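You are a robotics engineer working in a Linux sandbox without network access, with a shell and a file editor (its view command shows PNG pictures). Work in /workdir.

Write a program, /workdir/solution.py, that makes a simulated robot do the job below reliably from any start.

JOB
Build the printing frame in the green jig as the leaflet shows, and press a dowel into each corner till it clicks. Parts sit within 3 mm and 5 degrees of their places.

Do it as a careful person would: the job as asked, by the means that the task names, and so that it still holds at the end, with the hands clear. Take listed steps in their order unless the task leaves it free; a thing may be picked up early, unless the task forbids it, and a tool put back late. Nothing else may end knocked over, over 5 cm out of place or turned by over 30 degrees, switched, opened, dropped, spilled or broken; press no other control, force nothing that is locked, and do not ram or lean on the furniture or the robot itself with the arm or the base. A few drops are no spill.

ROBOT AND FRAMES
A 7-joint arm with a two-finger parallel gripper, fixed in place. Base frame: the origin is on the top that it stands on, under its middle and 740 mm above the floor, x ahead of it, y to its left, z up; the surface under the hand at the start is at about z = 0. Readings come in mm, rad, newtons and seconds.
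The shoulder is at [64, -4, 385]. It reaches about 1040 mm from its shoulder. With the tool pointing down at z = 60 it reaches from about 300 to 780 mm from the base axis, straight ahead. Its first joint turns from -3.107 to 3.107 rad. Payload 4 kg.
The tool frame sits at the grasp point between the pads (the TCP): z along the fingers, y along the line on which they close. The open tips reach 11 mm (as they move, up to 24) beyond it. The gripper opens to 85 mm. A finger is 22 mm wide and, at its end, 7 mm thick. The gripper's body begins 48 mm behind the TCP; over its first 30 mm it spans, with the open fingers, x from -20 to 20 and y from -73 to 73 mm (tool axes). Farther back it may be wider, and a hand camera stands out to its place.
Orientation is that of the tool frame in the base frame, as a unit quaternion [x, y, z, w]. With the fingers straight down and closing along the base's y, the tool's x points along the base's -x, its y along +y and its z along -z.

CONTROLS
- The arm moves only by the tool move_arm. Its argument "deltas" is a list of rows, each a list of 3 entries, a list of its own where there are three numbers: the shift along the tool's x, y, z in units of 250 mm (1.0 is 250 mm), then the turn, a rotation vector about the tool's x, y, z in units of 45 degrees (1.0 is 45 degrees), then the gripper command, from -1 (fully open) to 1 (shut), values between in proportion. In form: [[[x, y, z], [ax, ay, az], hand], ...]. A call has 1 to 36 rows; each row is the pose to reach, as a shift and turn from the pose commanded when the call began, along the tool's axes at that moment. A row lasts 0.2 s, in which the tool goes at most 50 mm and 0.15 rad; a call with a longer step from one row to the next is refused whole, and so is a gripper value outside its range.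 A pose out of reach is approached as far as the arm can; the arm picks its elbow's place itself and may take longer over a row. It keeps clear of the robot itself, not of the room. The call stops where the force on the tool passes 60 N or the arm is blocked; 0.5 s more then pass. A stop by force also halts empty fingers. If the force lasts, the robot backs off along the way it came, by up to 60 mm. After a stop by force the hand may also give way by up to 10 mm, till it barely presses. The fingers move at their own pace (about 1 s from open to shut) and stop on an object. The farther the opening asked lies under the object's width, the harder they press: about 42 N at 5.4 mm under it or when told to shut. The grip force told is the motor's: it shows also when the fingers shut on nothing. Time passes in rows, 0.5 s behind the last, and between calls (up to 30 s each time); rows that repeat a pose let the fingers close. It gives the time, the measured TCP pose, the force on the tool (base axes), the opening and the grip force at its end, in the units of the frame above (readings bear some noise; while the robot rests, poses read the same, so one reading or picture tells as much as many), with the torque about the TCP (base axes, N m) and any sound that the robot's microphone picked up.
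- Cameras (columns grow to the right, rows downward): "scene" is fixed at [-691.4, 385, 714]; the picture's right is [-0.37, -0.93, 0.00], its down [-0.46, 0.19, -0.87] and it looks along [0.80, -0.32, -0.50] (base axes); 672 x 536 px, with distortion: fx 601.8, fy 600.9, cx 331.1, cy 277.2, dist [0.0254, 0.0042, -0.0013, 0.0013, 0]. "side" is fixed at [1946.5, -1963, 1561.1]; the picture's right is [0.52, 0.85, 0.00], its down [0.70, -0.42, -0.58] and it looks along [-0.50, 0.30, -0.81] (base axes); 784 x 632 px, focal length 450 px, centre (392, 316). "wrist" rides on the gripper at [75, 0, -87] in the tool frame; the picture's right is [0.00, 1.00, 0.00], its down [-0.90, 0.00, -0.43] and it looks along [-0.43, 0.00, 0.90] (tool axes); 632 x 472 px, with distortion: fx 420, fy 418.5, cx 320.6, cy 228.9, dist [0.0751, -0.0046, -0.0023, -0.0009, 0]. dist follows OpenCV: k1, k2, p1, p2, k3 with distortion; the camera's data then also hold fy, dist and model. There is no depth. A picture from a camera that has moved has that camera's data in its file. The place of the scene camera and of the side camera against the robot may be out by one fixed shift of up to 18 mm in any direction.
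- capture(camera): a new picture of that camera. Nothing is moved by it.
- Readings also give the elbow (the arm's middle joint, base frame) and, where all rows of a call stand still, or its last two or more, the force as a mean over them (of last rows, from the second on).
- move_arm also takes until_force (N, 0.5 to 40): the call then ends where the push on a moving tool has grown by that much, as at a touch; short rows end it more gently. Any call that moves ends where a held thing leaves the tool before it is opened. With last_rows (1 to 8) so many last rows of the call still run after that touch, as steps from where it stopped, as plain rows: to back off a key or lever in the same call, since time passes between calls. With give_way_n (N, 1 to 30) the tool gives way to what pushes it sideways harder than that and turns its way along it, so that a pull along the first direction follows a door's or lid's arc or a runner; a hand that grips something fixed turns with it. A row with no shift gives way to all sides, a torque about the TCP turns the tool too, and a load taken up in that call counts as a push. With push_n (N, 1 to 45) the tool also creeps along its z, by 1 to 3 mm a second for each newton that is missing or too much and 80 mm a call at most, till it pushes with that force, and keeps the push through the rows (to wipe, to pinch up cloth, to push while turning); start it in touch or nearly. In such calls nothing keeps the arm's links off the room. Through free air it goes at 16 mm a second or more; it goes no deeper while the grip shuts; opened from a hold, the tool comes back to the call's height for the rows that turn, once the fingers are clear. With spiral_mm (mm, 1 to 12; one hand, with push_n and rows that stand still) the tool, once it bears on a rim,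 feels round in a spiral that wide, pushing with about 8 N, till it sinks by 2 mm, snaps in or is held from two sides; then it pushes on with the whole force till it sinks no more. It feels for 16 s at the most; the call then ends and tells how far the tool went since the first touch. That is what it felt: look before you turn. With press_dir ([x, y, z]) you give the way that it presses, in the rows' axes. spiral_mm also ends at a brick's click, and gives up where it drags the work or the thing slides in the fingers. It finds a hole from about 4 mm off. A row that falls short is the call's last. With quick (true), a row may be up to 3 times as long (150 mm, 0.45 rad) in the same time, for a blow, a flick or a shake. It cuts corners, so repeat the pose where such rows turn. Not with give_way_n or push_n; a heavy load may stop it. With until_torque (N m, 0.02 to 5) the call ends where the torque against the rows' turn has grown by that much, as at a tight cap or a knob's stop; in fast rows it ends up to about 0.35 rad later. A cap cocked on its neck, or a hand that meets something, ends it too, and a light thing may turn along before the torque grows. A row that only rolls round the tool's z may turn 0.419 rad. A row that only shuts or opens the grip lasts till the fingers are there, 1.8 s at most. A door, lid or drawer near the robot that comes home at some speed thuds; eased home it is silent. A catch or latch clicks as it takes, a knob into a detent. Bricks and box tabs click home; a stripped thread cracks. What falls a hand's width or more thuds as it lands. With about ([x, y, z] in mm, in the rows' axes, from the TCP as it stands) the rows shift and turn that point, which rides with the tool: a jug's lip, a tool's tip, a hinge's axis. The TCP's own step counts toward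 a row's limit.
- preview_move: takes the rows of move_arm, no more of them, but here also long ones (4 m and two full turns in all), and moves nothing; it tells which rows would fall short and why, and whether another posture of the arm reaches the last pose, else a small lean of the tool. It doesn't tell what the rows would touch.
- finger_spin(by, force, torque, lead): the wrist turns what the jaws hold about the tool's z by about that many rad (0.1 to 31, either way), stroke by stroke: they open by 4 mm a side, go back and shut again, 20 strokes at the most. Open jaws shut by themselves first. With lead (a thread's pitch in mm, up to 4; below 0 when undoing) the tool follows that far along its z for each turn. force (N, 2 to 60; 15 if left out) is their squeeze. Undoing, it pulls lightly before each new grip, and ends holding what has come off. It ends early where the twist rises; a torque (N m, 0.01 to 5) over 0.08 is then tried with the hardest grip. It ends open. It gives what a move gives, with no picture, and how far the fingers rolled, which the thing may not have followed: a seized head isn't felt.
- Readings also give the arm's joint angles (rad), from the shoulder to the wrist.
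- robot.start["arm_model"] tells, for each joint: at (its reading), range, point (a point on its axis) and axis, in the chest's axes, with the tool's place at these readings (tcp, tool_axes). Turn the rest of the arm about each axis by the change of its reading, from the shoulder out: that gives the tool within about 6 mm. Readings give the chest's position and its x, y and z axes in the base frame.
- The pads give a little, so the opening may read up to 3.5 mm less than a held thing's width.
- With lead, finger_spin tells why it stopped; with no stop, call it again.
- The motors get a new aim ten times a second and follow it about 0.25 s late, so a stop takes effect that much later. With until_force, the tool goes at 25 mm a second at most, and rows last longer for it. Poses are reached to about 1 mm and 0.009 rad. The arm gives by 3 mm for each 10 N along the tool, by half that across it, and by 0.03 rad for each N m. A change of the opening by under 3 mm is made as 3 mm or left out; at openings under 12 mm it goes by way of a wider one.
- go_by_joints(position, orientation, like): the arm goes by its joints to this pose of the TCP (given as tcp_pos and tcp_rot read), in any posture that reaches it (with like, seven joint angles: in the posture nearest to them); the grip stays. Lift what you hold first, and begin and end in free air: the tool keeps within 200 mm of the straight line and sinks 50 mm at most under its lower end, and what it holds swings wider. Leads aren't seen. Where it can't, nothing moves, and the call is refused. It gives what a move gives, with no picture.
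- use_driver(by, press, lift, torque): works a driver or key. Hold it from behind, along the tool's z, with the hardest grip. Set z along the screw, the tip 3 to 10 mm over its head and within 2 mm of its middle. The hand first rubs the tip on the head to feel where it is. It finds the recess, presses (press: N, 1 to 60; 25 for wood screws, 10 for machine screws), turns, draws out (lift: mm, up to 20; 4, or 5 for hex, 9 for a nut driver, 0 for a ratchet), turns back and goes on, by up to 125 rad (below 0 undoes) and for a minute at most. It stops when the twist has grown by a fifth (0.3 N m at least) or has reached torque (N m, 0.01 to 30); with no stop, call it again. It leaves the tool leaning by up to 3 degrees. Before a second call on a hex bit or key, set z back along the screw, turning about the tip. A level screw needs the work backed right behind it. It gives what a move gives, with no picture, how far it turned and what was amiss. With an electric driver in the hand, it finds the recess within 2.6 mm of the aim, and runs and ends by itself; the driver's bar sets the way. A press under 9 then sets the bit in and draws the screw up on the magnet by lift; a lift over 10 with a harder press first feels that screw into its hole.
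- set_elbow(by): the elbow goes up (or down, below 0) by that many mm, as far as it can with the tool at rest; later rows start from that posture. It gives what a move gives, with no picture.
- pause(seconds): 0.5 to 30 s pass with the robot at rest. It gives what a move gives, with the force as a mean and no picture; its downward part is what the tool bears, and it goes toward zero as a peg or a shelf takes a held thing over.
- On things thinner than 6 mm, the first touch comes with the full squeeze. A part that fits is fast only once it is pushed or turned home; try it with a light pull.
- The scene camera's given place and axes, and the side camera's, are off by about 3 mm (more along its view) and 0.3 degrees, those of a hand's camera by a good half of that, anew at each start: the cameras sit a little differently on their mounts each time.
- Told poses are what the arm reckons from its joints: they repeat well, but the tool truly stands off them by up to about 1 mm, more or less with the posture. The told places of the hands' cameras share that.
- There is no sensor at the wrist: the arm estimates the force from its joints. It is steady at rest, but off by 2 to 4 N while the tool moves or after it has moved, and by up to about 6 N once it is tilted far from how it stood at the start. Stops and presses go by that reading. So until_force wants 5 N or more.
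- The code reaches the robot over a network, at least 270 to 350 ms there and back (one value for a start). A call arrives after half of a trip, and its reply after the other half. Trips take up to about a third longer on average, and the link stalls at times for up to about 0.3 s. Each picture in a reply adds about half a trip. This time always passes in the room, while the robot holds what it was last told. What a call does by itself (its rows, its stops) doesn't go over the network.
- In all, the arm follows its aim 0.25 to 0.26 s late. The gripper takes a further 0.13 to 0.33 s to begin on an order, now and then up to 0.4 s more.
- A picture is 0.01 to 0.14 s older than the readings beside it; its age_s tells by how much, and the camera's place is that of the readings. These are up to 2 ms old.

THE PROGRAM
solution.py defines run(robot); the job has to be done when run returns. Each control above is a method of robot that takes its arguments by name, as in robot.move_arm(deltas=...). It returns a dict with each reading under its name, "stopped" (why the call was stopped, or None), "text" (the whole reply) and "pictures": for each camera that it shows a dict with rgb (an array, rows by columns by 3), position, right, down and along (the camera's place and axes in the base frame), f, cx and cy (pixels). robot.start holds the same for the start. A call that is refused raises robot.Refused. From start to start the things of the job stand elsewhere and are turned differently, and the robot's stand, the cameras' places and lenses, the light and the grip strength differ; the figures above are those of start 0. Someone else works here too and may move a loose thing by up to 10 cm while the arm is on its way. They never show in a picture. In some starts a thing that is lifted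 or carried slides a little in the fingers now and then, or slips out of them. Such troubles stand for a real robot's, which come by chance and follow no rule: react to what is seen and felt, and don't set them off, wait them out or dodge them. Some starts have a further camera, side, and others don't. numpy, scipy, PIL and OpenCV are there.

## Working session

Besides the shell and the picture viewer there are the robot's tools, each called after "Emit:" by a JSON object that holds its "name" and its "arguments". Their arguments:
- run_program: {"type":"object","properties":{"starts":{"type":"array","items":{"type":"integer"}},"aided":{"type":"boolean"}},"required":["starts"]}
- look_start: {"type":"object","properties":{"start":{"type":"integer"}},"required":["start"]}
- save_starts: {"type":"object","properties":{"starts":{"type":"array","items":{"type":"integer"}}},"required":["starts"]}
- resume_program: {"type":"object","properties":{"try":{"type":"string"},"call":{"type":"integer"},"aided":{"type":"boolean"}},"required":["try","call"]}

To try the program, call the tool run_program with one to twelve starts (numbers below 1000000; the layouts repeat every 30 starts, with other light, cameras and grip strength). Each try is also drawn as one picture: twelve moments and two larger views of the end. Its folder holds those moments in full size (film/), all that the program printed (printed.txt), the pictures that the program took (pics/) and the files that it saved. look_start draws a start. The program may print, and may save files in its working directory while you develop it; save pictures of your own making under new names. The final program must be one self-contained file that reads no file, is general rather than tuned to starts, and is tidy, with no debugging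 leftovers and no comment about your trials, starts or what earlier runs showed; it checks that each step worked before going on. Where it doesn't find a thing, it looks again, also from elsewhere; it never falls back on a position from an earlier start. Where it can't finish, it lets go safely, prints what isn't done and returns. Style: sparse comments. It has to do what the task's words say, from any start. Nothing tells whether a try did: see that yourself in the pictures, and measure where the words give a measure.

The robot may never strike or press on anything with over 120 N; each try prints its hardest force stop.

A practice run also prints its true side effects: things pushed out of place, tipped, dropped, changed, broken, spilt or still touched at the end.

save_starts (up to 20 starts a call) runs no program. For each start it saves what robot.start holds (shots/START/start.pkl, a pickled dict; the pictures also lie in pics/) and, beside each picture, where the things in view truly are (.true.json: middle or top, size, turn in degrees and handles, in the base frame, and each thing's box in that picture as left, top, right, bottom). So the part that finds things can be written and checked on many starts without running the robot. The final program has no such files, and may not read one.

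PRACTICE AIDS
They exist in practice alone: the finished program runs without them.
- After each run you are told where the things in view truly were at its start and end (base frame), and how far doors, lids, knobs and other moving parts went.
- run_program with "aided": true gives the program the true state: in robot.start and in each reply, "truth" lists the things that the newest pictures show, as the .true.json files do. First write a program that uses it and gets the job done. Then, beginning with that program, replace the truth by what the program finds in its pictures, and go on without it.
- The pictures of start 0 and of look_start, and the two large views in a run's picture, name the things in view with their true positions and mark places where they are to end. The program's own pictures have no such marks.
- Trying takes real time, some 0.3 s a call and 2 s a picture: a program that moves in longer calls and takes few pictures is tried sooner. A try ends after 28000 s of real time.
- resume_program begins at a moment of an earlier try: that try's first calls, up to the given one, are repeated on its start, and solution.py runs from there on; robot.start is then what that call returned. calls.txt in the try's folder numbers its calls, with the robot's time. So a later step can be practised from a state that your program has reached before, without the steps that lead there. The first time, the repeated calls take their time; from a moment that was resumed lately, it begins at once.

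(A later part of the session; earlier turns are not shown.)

```bash
cd /workdir && cat src/45_fit.py src/50_find.py
```

```text
# ---------------------------------------------------------------- fitting shapes to pictures

def twist(x):
    return pose(x[:3]) @ turn(*x[3:6])


class Match:
    """The picture's edges that lie across a shape's visible edge points.

    The boxes in others may hide the shape; against those in alike it may look lighter or darker.
    """

    def __init__(self, view, shape, T, reach, others=(), alike=()):
        self.view = view
        eye = apply(inv(T), view.eye)
        point, _, face, flank, _ = shape.edges.transpose(1, 0, 2)
        sight = unit(eye - point)
        facing, behind = (sight * face).sum(1), (sight * flank).sum(1)
        index = np.flatnonzero(np.where(shape.outline, (facing > 0) & (behind <= 0), facing > 0.15))
        points = apply(T, point[index] + 0.4 * sight[index])
        index = index[view.sees(points, [box.moved(T) for box in shape.boxes] + list(others))]
        point, along, face, flank, signal = shape.edges[index].transpose(1, 0, 2)
        uv = view.project(apply(T, point))
        tangent = view.project(apply(T, point + 0.5 * along)) - uv
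        out = flank - face * (face * flank).sum(1, keepdims=True) + 1e-3 * face
        normal = unit(tangent[:, ::-1] * (1, -1))
        normal *= np.sign(((view.project(apply(T, point + 0.5 * unit(out))) - uv) * normal).sum(1))[:, None]
        scale = view.focal[0] / norm(eye - point)
        width = np.maximum(reach * scale, 2.0)
        offsets = np.arange(-1, 1.01, 0.5 / np.ceil(width.max(initial=2) + 2)) * np.ceil(width.max(initial=2) + 2)
        line = uv[:, None] + offsets[:, None] * normal[:, None]
        side = unit(tangent)[:, None] * np.clip(0.6 * scale, 0.7, 2)[:, None, None]
        colours = sum(view.sample(view.rgb, line + k * side) for k in (-1, 0, 1)) / 3
        clear = ndimage.minimum_filter1d(view.sample(view.free, line), 9, axis=1) > 0.99
        drop = -2 * ndimage.gaussian_filter1d((colours * signal[:, None]).sum(2), 1.2, axis=1, order=1)
        for box in alike:
            blends = box.hides(view.eye, view.eye + 4 * (apply(T, point) - view.eye))
            drop[blends] = np.abs(drop[blends])
        light = colours.mean((1, 2))[:, None] + 10
        peak = clear & (np.abs(offsets) <= width[:, None]) & (drop > 0.025 * light)
        peak[:, 1:-1] &= (drop[:, 1:-1] >= drop[:, :-2]) & (drop[:, 1:-1] > drop[:, 2:])
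        best = (peak * drop * np.exp(-0.7 * (offsets / width[:, None]) ** 2)).argmax(1).clip(1, len(offsets) - 2)
        rows = np.arange(len(best))
        a, b, c = drop[rows, best - 1], drop[rows, best], drop[rows, best + 1]
        found = peak[rows, best]
        offset = offsets[best] + 0.25 * (a - c) / np.minimum(a - 2 * b + c, -1e-6)
        self.expected = index[clear[:, len(offsets) // 2]]
        self.index, self.points, self.normal = index[found], point[found], normal[found]
        self.target = ((uv * normal).sum(1) + offset)[found]
        self.weight = np.clip(b / light[:, 0] / 0.1, 0.3, 1)[found]
        self.scale, self.width = scale[found], width[found]

    def misses(self, T):
        """Pixels by which the shape at T lies outside the edges found."""
        return (self.view.project(apply(T, self.points)) * self.normal).sum(1) - self.target


def solve(misses, x, loose, weight, tolerance):
    """Robust least squares; x is in units of its prior spread. Also gives the spread that remains."""
    now = misses(x * loose)
    J = np.stack([misses((x + 0.01 * e) * loose) - now for e in np.eye(len(x))], 1) / 0.01
    step = np.zeros(len(x))
    for soften in (3, 2, 1.4, 1, 1, 1):
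        w = weight / 0.5 ** 2 / (1 + ((now + J @ step) / (soften * tolerance)) ** 2) ** 2
        H = J.T @ (w[:, None] * J) + np.eye(len(x))
        step = -np.linalg.solve(H, J.T @ (w * now) + x)
    return x + step, np.sqrt(np.diag(np.linalg.inv(H))) * loose


class Fit:
    """Refines a shape's pose on the views. Each but the last may stand off a little, as the arm does."""

    def __init__(self, shape, T, views, loose, others=(), reaches=(6, 4, 2.5, 1.5, 1), alike=()):
        self.shape, self.views = shape, views
        loose = np.r_[loose[:3], np.radians(loose[3:]), np.full(3 * len(views) - 3, 0.4)]
        x = np.zeros(len(loose))

        def poses(x):
            return [pose(offset) @ T @ twist(x) for offset in np.r_[x[6:], 0, 0, 0].reshape(-1, 3)]

        def misses(x):
            return np.concatenate([m.misses(P) for m, P in zip(self.matches, poses(x))])

        for reach in reaches:
            self.matches = [Match(v, shape, P, reach, others, alike) for v, P in zip(views, poses(x * loose))]
            weight, width, scale = (np.concatenate([getattr(m, name) for m in self.matches])
                                    for name in ("weight", "width", "scale"))
            x, spread = solve(misses, x, loose, weight, 0.4 * width)
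        self.poses = poses(x * loose)
        self.T, self.spread = self.poses[-1], np.r_[spread[:3], np.degrees(spread[3:6])]
        hits = [np.abs(m.misses(P)) < np.maximum(0.7, 0.5 * m.scale) for m, P in zip(self.matches, self.poses)]
        self.hits = [m.index[hit] for m, hit in zip(self.matches, hits)]
        self.count = sum(len(hit) for hit in self.hits)
        got = [shape.worth[hit].sum() for hit in self.hits]
        due = [shape.worth[m.expected].sum() for m in self.matches]
        self.share, self.last_share = sum(got) / max(sum(due), 20), got[-1] / max(due[-1], 20)


def calibrate(camera, views, jig, boxes):
    """Finds the error of the camera's mount from views of the jig. Gives the jig's pose."""
    loose = np.r_[2, 2, 3, [0.15 * DEG] * 3, 5, 5, 0.15, 0.05 * DEG, 0.05 * DEG, 2 * DEG,
                  np.tile([0.4] * 3 + [0.03 * DEG] * 3, len(views))]
    x = np.zeros(len(loose))

    def poses(x):
        camera.error = twist(x)
        return [jig @ twist(x[6:]) @ twist(off) for off in x[12:].reshape(-1, 6)]

    def misses(x):
        return np.concatenate([m.misses(T) for m, T in zip(matches, poses(x))])

    for reach in (5, 3, 2, 1.2, 0.8):
        matches = [Match(view, JIG, T, reach, boxes) for view, T in zip(views, poses(x * loose))]
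        weight, width = (np.concatenate([getattr(m, name) for m in matches]) for name in ("weight", "width"))
        x, _ = solve(misses, x, loose, weight, 0.4 * width)
    camera.error = twist(x * loose)
    log("camera", (x * loose)[:3], np.degrees(x * loose)[3:6])
    return jig @ twist((x * loose)[6:])


# ---------------------------------------------------------------- finding things

def kept(work):
    """Works an image out once for each view."""
    def image(view):
        if work not in view.images:
            view.images[work] = work(view)
        return view.images[work]
    return image


@kept
def greenness(view):
    return ramp(view.tones()[0], -0.12, -0.22)


@kept
def woodness(view):
    a, b, _ = view.tones()
    return ramp(a, 0.08, 0.13) * ramp(a, 0.55, 0.45) * ramp(b, 0.04, 0.1)


@kept
def pinkness(view):
    a, b, g = view.tones(1.0)
    pink = ramp(a - 0.25 * b + 0.03 * g, 0.18, 0.215) * ramp(a, 0.55, 0.45) * ramp(g, -1.6, -1.2) * ramp(b, 0.08, 0.14)
    filled = cv2.morphologyEx(pink, cv2.MORPH_CLOSE, cv2.getStructuringElement(cv2.MORPH_ELLIPSE, (25, 25)))
    return np.where(view.raw[..., 0] > 225, filled, pink)


def paperness(view):
    a, b, g = view.tones(2.0)
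    paper = ramp(a - b, 0.015, 0.045) * ramp(a, 0.1, 0.07) * ramp(g, -0.35, -0.1)
    plain = ramp(np.abs(a), 0.1, 0.06) * (1 - paper)
    return paper - 0.7 * plain


@kept
def paleness(view):
    return np.log(np.maximum(view.rgb @ np.float32(PALE), 5) / 88)


class Chart:
    """A level grid on which views are laid over each other, to search them for a pattern."""

    def __init__(self, views, area, step, boxes):
        self.views, self.step, self.boxes = views, step, boxes
        x, y = (np.arange(low, high + step, step) for low, high in np.transpose(area))
        self.xy = grid(x, y).reshape(len(x), len(y), 2)

    def layers(self, z, images):
        """Each view's image at the height z, and where the view sees that."""
        points = np.dstack([self.xy, np.full(self.xy.shape[:2], z)])
        return [(view.sample(image, view.project(points)), view.sees(points, self.boxes))
                for view, image in zip(self.views, images)]

    @staticmethod
    def mean(layers):
        return sum(values * seen for values, seen in layers) / np.maximum(sum(seen for _, seen in layers), 1)

    def slopes(self, layers):
        """Gradients along x and y, at most 1 long."""
        slopes = []
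        for values, seen in layers:
            slope = np.array(np.gradient(cv2.GaussianBlur(values, (0, 0), 2.0 / self.step), self.step))
            slopes.append((slope / np.maximum(np.hypot(*slope), 0.05), ndimage.binary_erosion(seen, iterations=2)))
        return self.mean(slopes)

    def search(self, layers, pattern, radius, yaws, count=1, apart=20):
        """Best places as (score, x, y, yaw); pattern(u, v, yaw) weighs each layer in the thing's frame."""
        ticks = np.arange(-np.ceil(radius / self.step), np.ceil(radius / self.step) + 1) * self.step
        x, y = np.meshgrid(ticks, ticks, indexing="ij")
        layers = [np.float32(layer) for layer in layers]
        best, turned = np.full(self.xy.shape[:2], -np.inf), np.zeros(self.xy.shape[:2])
        for yaw in yaws:
            c, s = np.cos(yaw), np.sin(yaw)
            score = sum(cv2.filter2D(layer, -1, np.float32(kernel), borderType=cv2.BORDER_CONSTANT)
                        for layer, kernel in zip(layers, pattern(c * x + s * y, c * y - s * x, yaw)))
            turned[score > best] = yaw
            best = np.maximum(best, score)
        peaks = np.argwhere((best == ndimage.maximum_filter(best, int(apart / self.step) | 1)) & (best > 0))
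        found = [(best[i, j], *self.xy[i, j], turned[i, j]) for i, j in peaks]
        return sorted(found, reverse=True)[:count]


def patch(u, v, half_u, half_v, soft=3.0):
    return ramp(np.abs(u), half_u + soft / 2, half_u - soft / 2) * ramp(np.abs(v), half_v + soft / 2, half_v - soft / 2)


def share(weights):
    return weights / weights.sum()


def turns(end, step):
    return np.arange(0, end, step) * DEG


def best_fit(shape, guesses, views, loose, boxes, **options):
    fits = [Fit(shape, T, views, loose, boxes, **options) for T in guesses]
    return max(fits, key=lambda fit: fit.count, default=None)


def around(centre, half):
    return np.array([centre[:2]]) + [[-half], [half]]


WORKSPACE = np.array([(-520, -620), (1000, 1000)])


def blots(views, area, z, image, boxes, least, step=6.0):
    """Areas round the blots of one material that cover at least so many square mm."""
    chart = Chart(views, area, step, boxes)
    mask = chart.mean(chart.layers(z, [image(view) for view in views])) > 0.45
    labels, _ = ndimage.label(ndimage.binary_closing(mask, iterations=2))
    cells = [chart.xy[labels == k] for k in 1 + np.flatnonzero(np.bincount(labels.ravel())[1:] * step ** 2 > least)]
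    return [np.array([xy.min(0) - 25, xy.max(0) + 25]) for xy in cells]


def find_leaflet(views):
    images, levels = [paperness(view) for view in views], (0, 30, 80, 130, 180, 230, 265)

    def pattern(u, v, yaw):
        for z in levels:
            across = v - (z - 136) / np.tan(LEAFLET_SLOPE)
            if z in (0, 265):
                inward = across * (130 - z) > 0
                yield share(patch(u, across, 200, 16, 8) * inward) - share(patch(u, across, 200, 24, 8) * ~inward)
            else:
                yield share(patch(u, across, 210, 6, 8)) - 0.6 * share(patch(np.abs(u) - 230, across, 16, 6, 8))

    chart = Chart(views, WORKSPACE, 10.0, STAND)
    layers = [chart.mean(chart.layers(z, images)) for z in levels]
    found = [place for start in turns(360, 60)
             for place in chart.search(layers, pattern, 280, start + turns(60, 6), 2, 60)]
    found = sorted((place for place in found if place[0] > 2 and (flat(0, 0, 0, -place[3]) @ shift(*place[1:3]))[1, 3] > 200), reverse=True)
    log("leaflet", np.array(found[:3]))
    guesses = [flat(x, y, 136, yaw) @ turn(x=LEAFLET_SLOPE) for _, x, y, yaw in found[:2]]
    return best_fit(LEAFLET, guesses, views, (15, 6, 10, 0.3, 2, 2), STAND, reaches=(18, 12, 8, 4, 2))


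def find_jig(views, area, boxes):
    def pattern(u, v, yaw):
        inside = patch(u, v, 175, 125, 5)
        rim = inside - patch(u, v, 157, 107, 5)
        return [share(rim) + 0.5 * share(patch(u, v, 110, 60, 5)) - share(patch(u, v, 193, 143, 5) - inside)]

    guesses = []
    for part in blots(views, area, DECK, greenness, boxes, 15000):
        chart = Chart(views, part + [[-60], [60]], 5.0, boxes)
        green = chart.mean(chart.layers(DECK, [2 * greenness(view) - 1 for view in views]))
        guesses += [flat(x, y, 0, yaw) for score, x, y, yaw in chart.search([green], pattern, 245, turns(180, 3))
                    if score > 1]
    return best_fit(JIG, guesses, views, (8, 8, 1, 0.1, 0.1, 3), boxes, reaches=(10, 6, 4, 2.5, 1.5, 1))


def darkness(values, step):
    """How much darker than its surroundings a spot of a hole's size is."""
    size = int(17 / step) | 1
    closed = cv2.morphologyEx(values, cv2.MORPH_CLOSE, np.ones((size, size), np.uint8))
    return ramp(closed - values, 0.2, 0.8)


def find_rack(views, area, boxes):
    def pattern(u, v, yaw):
        inside = patch(u, v, 90, 115, 4)
        spots = sum(np.exp(-((u + 65) ** 2 + (v - y) ** 2) / 32) for y in (-75, -25, 25, 75))
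        return (share(inside) - share(patch(u, v, 106, 131, 4) - inside),
                1.5 * (share(spots) - share(patch(u + 65, v, 10, 95))))

    guesses = []
    for part in blots(views, area, BOARD, woodness, boxes, 15000):
        chart = Chart(views, part, 4.0, boxes)
        wood = chart.mean(chart.layers(BOARD, [2 * woodness(view) - 1 for view in views]))
        holes = chart.mean([(darkness(values, chart.step), seen)
                            for values, seen in chart.layers(18, [paleness(view) for view in views])])
        found = chart.search([wood, holes], pattern, 175, turns(360, 4), 2)
        log("rack", np.array(found))
        guesses += [flat(x, y, 0, yaw) @ shift(-65) for score, x, y, yaw in found if score > 1]
    return best_fit(RACK, guesses, views, (8, 8, 0.7, 0.1, 0.1, 3), boxes, reaches=(8, 5, 3, 2, 1))


def bar_places(shape, views, area, boxes, level):
    chart = Chart(views, area, 3.0, boxes)
    pale = chart.layers(level, [paleness(view) for view in views])
    wood = chart.mean(chart.layers(level, [2 * woodness(view) - 1 for view in views]))
    seen = np.max([seen for _, seen in pale], 0)
    holes = chart.mean([(darkness(values, chart.step), seen) for values, seen in pale])
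    end = shape.length / 2

    def pattern(u, v, yaw):
        sides = share(patch(u, np.abs(v) - BAR_WIDTH / 2, end, 1.5))
        ends = share(patch(np.abs(u) - end, v, 1.5, 11))
        du, dv = -0.25 * ends * np.sign(u), -sides * np.sign(v)
        inside = share(patch(u, v, end, 10))
        spots = share(np.exp(-((np.abs(u) - shape.hole_at) ** 2 + v ** 2) / 30))
        return (np.cos(yaw) * du - np.sin(yaw) * dv, np.sin(yaw) * du + np.cos(yaw) * dv,
                0.6 * inside, 0.4 * spots - 1.5 * inside, -0.8 * inside)

    return chart.search([*chart.slopes(pale), wood, holes, seen], pattern, end + 6, turns(180, 2), 6, 24)


BAR_FLAT, BAR_LOOSE = (8, 6, 1, 0.3, 0.5, 3), (8, 6, 4, 8, 3, 3)


def overlap(shape, T, boxes):
    """The share of a bar's or dowel's core that lies inside the boxes."""
    core = span(-0.4, 0.4, 0.1)[:, None] * shape.length
    core = apply(T, core * UP if shape is DOWEL else np.r_[core * (1, 0, 0) + 4 * UP, core * (1, 0, 0) - 4 * UP])
    return np.mean(np.min([box.distance(core) for box in boxes] + [np.ones(len(core))], 0) < 0)


def sift(fits, least, taken):
    """The good fits as parts, best first, without those that overlap a better one or the boxes taken."""
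    parts, taken = [], list(taken)
    for fit in sorted(fits, key=lambda fit: -fit.share):
        log("  sift", fit.shape.length, fit.T[:3, 3], fit.share, fit.count, overlap(fit.shape, fit.T, taken))
        if fit.share > least and overlap(fit.shape, fit.T, taken) < 0.35:
            parts.append(Part(fit.shape, fit.T, fit.views))
            taken += parts[-1].boxes
    return parts


def find_bars(shapes, views, area, boxes, taken, level=30.0):
    def fits_from(shape, T):
        fits = [Fit(shape, T, views, loose, boxes, (8, 6, 4, 2.5, 1.5, 1)) for loose in (BAR_FLAT, BAR_LOOSE)]
        return [fit for fit in fits if -4 < (placed(shape.spheres, fit.T) @ (0, 0, 1, -1)).min() < level]

    fits = [fit for part in blots(views, area, level, woodness, boxes, 2500) for shape in shapes
            for score, x, y, yaw in bar_places(shape, views, part, boxes, level) if score > 0.2
            for fit in fits_from(shape, flat(x, y, level - BAR_HEIGHT / 2, yaw))]
    sure = [box for bar in sift(fits, 0.88, taken) for box in bar.boxes]
    for bar in sift(fits, 0.42, taken + sure)[:2]:
        fits += [fit for shape in shapes for along in range(-96, 97, 12) for fit in fits_from(shape, bar.T @ shift(along))]
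    return sift(fits, 0.7, taken)


def ground(xy, boxes):
    """Height of the top of whatever lies at these places."""
    height = np.zeros(len(xy))
    for box in boxes:
        top = box.T[2, 3] + np.abs(box.T[2, :3]) @ box.half + box.radius
        over = box.distance(np.c_[xy, np.full(len(xy), box.T[2, 3])]) < 0
        height[over] = np.maximum(height[over], top)
    return height


def lying(x, y, z, yaw, slope=0.0):
    """Pose of a dowel whose axis points along yaw; its x axis points down."""
    return flat(x, y, z, yaw) @ turn(y=np.pi / 2 - slope)


def resting(x, y, yaw, boxes):
    """How a dowel comes to rest at this place."""
    s = span(-16.5, 16.5, 1.5)
    height = ground(np.array([x, y]) + s[:, None] * (np.cos(yaw), np.sin(yaw)), boxes)
    slopes = np.arange(-40, 41) * DEG
    middles = (height - np.tan(slopes)[:, None] * s).max(1) + DOWEL_RADIUS / np.cos(slopes)
    return lying(x, y, middles.min(), yaw, slopes[middles.argmin()])


def pink_share(T, views, boxes):
    """How pink the dowel's visible middle is."""
    axis = apply(T, span(-13, 13, 2.6)[:, None] * UP)
    values = []
    for view in views:
        points = axis + 4 * unit(view.eye - axis)
        values += view.sample(pinkness(view), view.project(points))[view.sees(points, boxes)].tolist()
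    return np.sum(values) / max(len(values), 6)


def dowel_places(view, area, boxes):
    """Points at the table's height behind which the view shows something like a dowel, with its heading."""
    def pattern(u, v, yaw):
        body = patch(u, v, 17, 4.5, 1.5)
        return [share(body) - 0.45 * share(patch(u, v, 22, 11, 1.5) - patch(u, v, 18, 6.5, 1.5))]

    places = []
    for part in blots([view], area, 8, pinkness, boxes, 60, 3.0):
        chart = Chart([view], part, 1.5, boxes)
        found = chart.search([chart.mean(chart.layers(8, [pinkness(view)]))], pattern, 26, turns(180, 6), 6, 14)
        places += [(np.array([x, y, 8]), yaw) for score, x, y, yaw in found if score > 0.3]
    return places


def stands(T):
    return abs(T[2, 2]) > 0.85


def fit_dowel(T, views, screens, boxes, play=4.0):
    """Fits a dowel that stands, or that lies as the boxes under it let it."""
    def fit_from(T, loose, reaches):
        fit = Fit(DOWEL, T, views, loose, screens + boxes, reaches)
        fit.share = (0.3 + 0.7 * fit.share) * pink_share(fit.T, views, screens + boxes)
        fit.last_share = (0.3 + 0.7 * fit.last_share) * pink_share(fit.T, views[-1:], screens + boxes)
        return fit

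    reaches = (play, 0.75 * play, 2, 1.5, 1)
    if stands(T):
        return fit_from(T, (play / 4, play / 4, 3, 2, 2, 0.01), reaches)
    free = fit_from(T, (1.0, play, play, 12, 4, 0.01), reaches)
    rest = resting(*free.T[:2, 3], np.arctan2(free.T[1, 2], free.T[0, 2]), boxes)
    snapped = fit_from(rest, (0.05, 2, 2, 5, 0.2, 0.01), (2.5, 1.5, 1, 1))
    return snapped if snapped.share > free.share - 0.12 else free


def find_dowels(views, area, screens, boxes, sockets, taken):
    """Dowels that lie on the boxes or the table, or stand in the sockets."""
    guesses, view = [T for T in sockets if pink_share(T, views, screens) > 0.6], views[-1]
    for point, yaw in dowel_places(view, area, screens):
        for z in np.array([0, BOARD, 18, DECK, 30, FRAME_TOP]) + DOWEL_RADIUS:
            x, y, _ = point + (view.eye - point) * (z - 8) / (view.eye[2] - 8)
            supported = np.abs(ground((x, y) + 5 * circle(8)[:, :2], boxes) + DOWEL_RADIUS - z).min() < 1.5
            for T in (resting(x, y, yaw, boxes), lying(x, y, z, yaw)):
                if supported and abs(T[2, 3] - z) < 4 and all(
                        norm(T[:3, 3] - G[:3, 3]) > 2 or abs(T[:3, 2] @ G[:3, 2]) < 0.99 for G in guesses):
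                    guesses.append(T)
    fits = []
    for fit in sorted((fit_dowel(T, views, screens, boxes) for T in guesses), key=lambda fit: -fit.share):
        sight = unit(fit.T[:3, 3] - view.eye)
        if all(norm(np.cross(sight, other.T[:3, 3] - view.eye)) > 7 for other in fits):
            fits.append(fit)
    return sift(fits, 0.55, taken)
```

```bash
cd /workdir && cat src/60_look.py src/70_hands.py
```

```text
# ---------------------------------------------------------------- looking round

def ring_of_boxes(inner, height):
    return [Box(flat(60, 0, 0, a) @ shift(inner + 200), (200, 100 + 0.7 * inner, height)) for a in turns(360, 30)]


class Bench:
    """The arm, its camera and what is known of the things on the table."""

    def __init__(self, robot):
        self.robot, self.arm = robot, Arm(robot)
        self.planner = self.arm.planner
        picture = robot.start["pictures"]["wrist"]
        self.camera = Camera(inv(self.arm.T) @ camera_pose(picture))
        self.view = View(picture, self.camera, self.arm.width)
        self.leaflet = self.jig = self.rack = None
        self.loose, self.laid = [], {}

    def boxes(self, but=()):
        """The boxes of all the low things."""
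        parts = [self.jig, self.rack] + self.loose + [self.in_jig(slot) for slot in self.laid if slot not in but]
        return [box for part in parts if part and part not in but for box in part.boxes]

    def screens(self):
        return STAND + (self.leaflet.boxes if self.leaflet else [])

    def in_jig(self, slot):
        return self.laid.get(slot, slot).moved(self.jig.T)

    def carried(self, view):
        return self.arm.held.moved(view.tool).boxes if self.arm.held else []

    def snap(self):
        self.view = View(self.robot.capture(camera="wrist")["pictures"]["wrist"], self.camera, self.arm.width)
        note_view(self.view)
        return self.view

    def travel(self, options):
        """Goes to the cheapest of the options (cost, pose, posture) that there is a way to; gives its index."""
        self.planner.things = self.boxes()
        costs = [cost + 0.4 * np.abs(q - self.arm.q).max() + 0.08 * np.abs(q - self.arm.q).sum()
                 for cost, _, q in options]
        for k in np.argsort(costs)[:5]:
            if self.arm.go(*options[k][1:]):
                return k
        raise Trouble("no way for the arm")

    def look(self, points, distance, unlike=(), apart=25 * DEG, like=()):
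        """Takes a picture of the points from about that far, and from a side unlike that of other views."""
        points = np.atleast_2d(points)
        centre = (points.min(0) + points.max(0)) / 2
        if not self.arm.held:
            self.arm.open(85)
        view, choices = self.view.imagined(np.eye(4), self.arm.width), []
        sight = view.rays([(view.centre[0], 0.34 * view.size[1])])[0]
        ahead = np.arctan2(-sight[0], sight[2])
        for yaw, pitch, roll, far in grid(turns(360, 22.5), np.array([-30, -15, 0, 15, 30]) * DEG,
                                          np.array([-25, 0, 25]) * DEG, [1, 1.25]):
            T = turn(z=yaw) @ DOWNWARD @ turn(x=roll) @ turn(y=ahead + pitch)
            ray = T[:3, :3] @ sight
            T[:3, 3] = centre - far * distance * ray - T[:3, :3] @ view.eye
            cost = 2.5 * (1 + ray[2]) * 4 + 2 * (far - 1)
            cost += sum(10 * max(0, apart - np.arccos(ray @ unit(centre - other.eye))) for other in unlike)
            cost += sum(1 + T[:2, 0] @ other.tool[:2, 0] for other in like)
            choices.append((cost + 12 * (1 - view.imagined(T).sees(points, self.screens()).mean()), T))
        self.planner.things, options = self.boxes(), []
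        for cost, T in sorted(choices, key=lambda choice: choice[0]):
            if len(options) > 20 and cost > min(option[0] for option in options) + 1:
                break
            postures, _, strains = self.planner.follow([T])
            if len(postures):
                clear = self.planner.gap(postures, self.arm.spheres()) > 22
                options += [(cost + strain, T, q) for q, strain in zip(postures[clear], strains[clear])]
        self.travel(options)
        return self.snap()

    def sweep(self, azimuths, radius=470):
        return [self.look((60 + radius * np.cos(a), radius * np.sin(a), 0) + grid([-60, 60], [-60, 60], [0]), 620)
                for a in np.array(azimuths) * DEG]

    def survey(self):
        """Finds the leaflet, the jig and the rack, and calibrates the camera on the jig."""
        self.arm.line(raised(self.arm.aim, max(0, 400 - self.arm.aim[2, 3])))
        self.planner.room = ring_of_boxes(300, 262) + ring_of_boxes(700, 2000)
        views, jig, leaflet = [self.view], None, None
        for azimuths in ((130, 85, 45, 5, -35), (-60, -15, 25, 65, 105, 155)):
            views += self.sweep(azimuths)
            for view in views:
                view.note_grey()
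            leaflet = find_leaflet(views)
            self.leaflet = Part(LEAFLET, leaflet.T) if leaflet and leaflet.share > 0.25 else None
            jig = find_jig(views, WORKSPACE, self.screens())
            if self.leaflet and jig and jig.share > 0.5:
                break
        if not self.leaflet or not jig or jig.share <= 0.5:
            raise Trouble("the jig or the leaflet is not to be seen")
        wall = Box(flat(*self.leaflet.at[:2], 0, heading(self.leaflet.T)) @ shift(y=600), (1200, 490, 2000))
        self.planner.room = self.leaflet.boxes + [wall]
        self.jig = Part(JIG, levelled(jig.T))
        close = []
        for _ in range(3):
            close.append(self.look(self.jig_corners(), 360, like=close[-1:], unlike=close, apart=18 * DEG))
        self.jig.T = levelled(calibrate(self.camera, views + close, self.jig.T, self.screens()))
        return views

    def jig_corners(self):
        return apply(self.jig.T, grid([-165, 0, 165], [-115, 0, 115], [DECK]))

    def take_stock(self, views):
        """Looks closely at whatever the views show of wood."""
        screens = self.screens() + self.jig.boxes
        rack = find_rack(views, WORKSPACE, screens)
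        self.rack = Part(RACK, levelled(rack.T)) if rack and rack.share > 0.5 else None
        for area in blots(views, WORKSPACE, 15, woodness, screens, 2500):
            if self.within_reach(area.mean(0)):
                self.scan(area)

    def within_reach(self, xy):
        point = np.r_[xy, 30, 0][None]
        return 130 < norm(xy - self.arm.kin.shoulder[:2]) < 900 and clearance(point, self.planner.room) > 0

    def scan(self, area):
        """Looks at an area from above and notes the loose parts in it."""
        view = self.look(grid(*np.linspace(*area, 4).T, [15]), np.clip(0.65 * norm(area[1] - area[0]), 270, 400))
        area = area + [[-100], [100]]
        screens = self.screens() + self.carried(view)
        self.loose = [part for part in self.loose if not view.sees(part.at[None], screens)[0]]
        self.check_rack(view, area)
        taken = [box for slot in self.laid for box in self.in_jig(slot).boxes]
        taken += [box for part in self.loose for box in part.boxes]
        rack = [block((-14, 14), (-95, 95), (0, 40)).moved(self.rack.T)] if self.rack else []
        bars = find_bars(self.wanted(LONG, SHORT), [view], area, screens, taken + rack)
        self.loose += bars
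        sockets = [self.rack.T @ shift(0, y, 23) for y in (-75, -25, 25, 75)] if self.rack else []
        self.loose += find_dowels([view], area, screens, self.boxes(), sockets, taken)
        for part in self.loose:
            log("loose", part.shape.name, part.at, np.degrees(Rotation.from_matrix(part.T[:3, :3]).as_euler("ZYX")))

    def wanted(self, *shapes):
        return [shape for shape in shapes if any(slot not in self.laid for slot in slots_for(shape))]

    def check_rack(self, view, area):
        if self.rack and not view.sees(apply(self.rack.T, [(0, -60, 18), (0, 60, 18)])).all():
            return
        boxes = self.screens() + self.jig.boxes + self.carried(view)
        fit = self.rack and Fit(RACK, self.rack.T, [view], (3, 3, 0.5, 0.05, 0.05, 1), boxes)
        if not fit or fit.share < 0.45:
            fit = find_rack([view], area, boxes)
        log("rack fit", fit and (fit.share, fit.T[:3, 3]))
        if fit and fit.share > 0.45:
            self.rack = Part(RACK, levelled(fit.T))

    def refit_jig(self, view, loose=(3, 3, 0.4, 0.05, 0.05, 1), hidden=()):
        boxes = self.screens() + self.boxes(but=[self.jig]) + self.carried(view) + list(hidden)
        return Fit(JIG, self.jig.T, [view], loose, boxes)

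    def inspect(self, expected=()):
        """Looks at the jig from above and notes where it stands."""
        hidden = [box for slot in expected for box in self.in_jig(slot).boxes]
        view = self.look(self.jig_corners(), 330)
        fit = self.refit_jig(view, hidden=hidden)
        log("inspect jig", fit.share, fit.T[:3, 3], heading(fit.T) / DEG)
        if fit.share < 0.55:
            views = [self.look(self.jig_corners(), 560, unlike=[view]), view]
            fit = find_jig(views, around(self.jig.at, 420), self.screens())
            if not fit or fit.share < 0.4:
                raise Trouble("the jig is not to be seen")
            twin = np.cos(heading(fit.T) - heading(self.jig.T)) < 0
            self.jig.T = levelled(fit.T) @ turn(z=np.pi * twin)
            view = self.look(self.jig_corners(), 330)
            fit = self.refit_jig(view, hidden=hidden)
        self.jig.T = levelled(fit.T)
        return view



# ---------------------------------------------------------------- taking and carrying

class Held(Part):
    """A part in the tool's frame, with its width between the fingers."""

    def __init__(self, shape, tool, width):
        super().__init__(shape, inv(tool))
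        self.width = width


class Grip:
    """A way to take a part: the tool's pose in the part's frame, and how the part then sits in the tool."""

    def __init__(self, cost, tool, opening, held):
        self.cost, self.tool, self.opening, self.held = cost, tool, opening, held


class Leg:
    """A way from free air to a working pose and out again, with the postures that trace it."""

    def __init__(self, way_in, way_out, first, last, cost):
        self.way_in, self.way_out, self.T = way_in, way_out, way_out[0]
        self.first, self.last, self.cost = first, last, cost


def fingertips(pitch, width, roll=0.0):
    """Pose of a tool that points down, with the lowest corners of its pads at the origin's height."""
    return (shift(z=11 * abs(np.sin(pitch))) @ turn(x=roll) @ DOWNWARD @ turn(y=pitch) @ shift(z=-tip_reach(width)))


def least_gap(spheres, corners, boxes, step=12.0, floor=0.0):
    return clearance(swept(spheres, trace(list(corners), step)), boxes, floor).min()


class Hands(Bench):
    """Takes parts up and brings them to their places."""

    def way_up(self, T, spheres, boxes, high):
        """Corners of a clear way from T into free air; it slides out low from under whatever overhangs."""
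        fixed, up = self.planner.fixed(), unit(UP - T[:3, 1] * T[2, 1])
        low = pose(17 * up) @ T
        if least_gap(spheres, [T, low], fixed, floor=-np.inf) < 4:
            return None
        for reach in (0, 30, 60, 100, 150):
            ways = [[T, low, pose(reach * side + 15 * up) @ low, pose(reach * side + high * up) @ T]
                    for side in circle(12 if reach else 1)]
            ways = [way for way in ways if least_gap(spheres, way[-1:], fixed) > 18]
            gaps = [min(least_gap(spheres, way[1:], fixed) - 4, least_gap(spheres, way[1:], boxes) + 10 * (reach == 0) - 2)
                    for way in ways]
            if max(gaps, default=0) > 0:
                return ways[np.argmax(gaps)]
        return None

    def leg(self, T, coming, leaving, boxes, high=80):
        """A leg to the tool pose T; coming and leaving are the opening and the part held on either way."""
        if not len(self.arm.kin.postures(T)):
            return None
        ways, crowding = [], 0.0
        up = unit(UP - T[:3, 1] * T[2, 1])
        for opening, held in (coming, leaving):
            hand = hand_spheres(opening, fine=True)
            gap = least_gap(hand, [pose(1.8 * up) @ T, pose(40 * up) @ T], boxes, 4)
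            if gap < 1.2:
                return None
            crowding = max(crowding, 5 - least_gap(hand, [pose(5 * up) @ T, pose(20 * up) @ T], boxes, 5))
            ways.append(self.way_up(T, np.r_[hand, load_spheres(held)], boxes, high))
            if ways[-1] is None:
                return None
        way_in, way_out = ways[0][::-1], ways[1]
        first, last, cost = self.planner.follow(trace(way_in + way_out[1:], 45))
        return Leg(way_in, way_out, first, last, cost + 0.5 * crowding) if len(first) else None

    def legs_for(self, held, goals, opening, but=()):
        """Legs that put the held part at one of the goals."""
        boxes = self.boxes(but)
        legs = [self.leg(goal @ inv(held.T), (held.width, held), (opening, None), boxes) for goal in goals]
        return [leg for leg in legs if leg]

    def choose(self, part, grips, goals, opening):
        """The cheapest grip that takes the part and can also put it at a goal, with its leg; or None."""
        boxes, best, known = self.boxes(but=[part]), None, {}
        for grip in sorted(grips, key=lambda grip: grip.cost):
            if best and grip.cost > best[0] - 1.2:
                break
            key = grip.held.T.round(2).tobytes()
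            if known.get(key) == []:
                continue
            pick = self.leg(part.T @ grip.tool, (grip.opening, None), (grip.held.width, grip.held), boxes)
            if not pick:
                continue
            if key not in known:
                known[key] = self.legs_for(grip.held, goals(grip.held), opening, [part])
            if known[key]:
                first, cost = (np.concatenate([getattr(leg, name) for leg in known[key]]) for name in ("first", "cost"))
                pick.cost += (cost + 0.3 * np.abs(pick.last[:, None] - first).max(2)).min(1)
                if not best or grip.cost + pick.cost.min() < best[0]:
                    best = grip.cost + pick.cost.min(), grip, pick
        log("choose", best and (best[0], best[1].cost, best[1].held.T[:3, 3], best[2].T[:3, 2], len(known)))
        return best

    def enter(self, legs):
        """Goes to the start of the cheapest leg."""
        options = [(cost, leg.way_in[0], q) for leg in legs for q, cost in zip(leg.first, leg.cost)]
        return [leg for leg in legs for _ in leg.first][self.travel(options)]

    def close_on(self, part, grip):
        self.arm.grip(0)
        if not -4.5 < self.arm.width - grip.held.width < 3:
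            raise Trouble("the fingers did not close on the " + part.shape.name)
        self.loose.remove(part)
        self.arm.held = grip.held

    def check_hold(self):
        if not -4.5 < self.arm.width - self.arm.held.width < 3:
            raise Trouble("the " + self.arm.held.shape.name + " left the fingers")

    def release(self, opening):
        self.arm.grip(opening)
        self.arm.held = None
```

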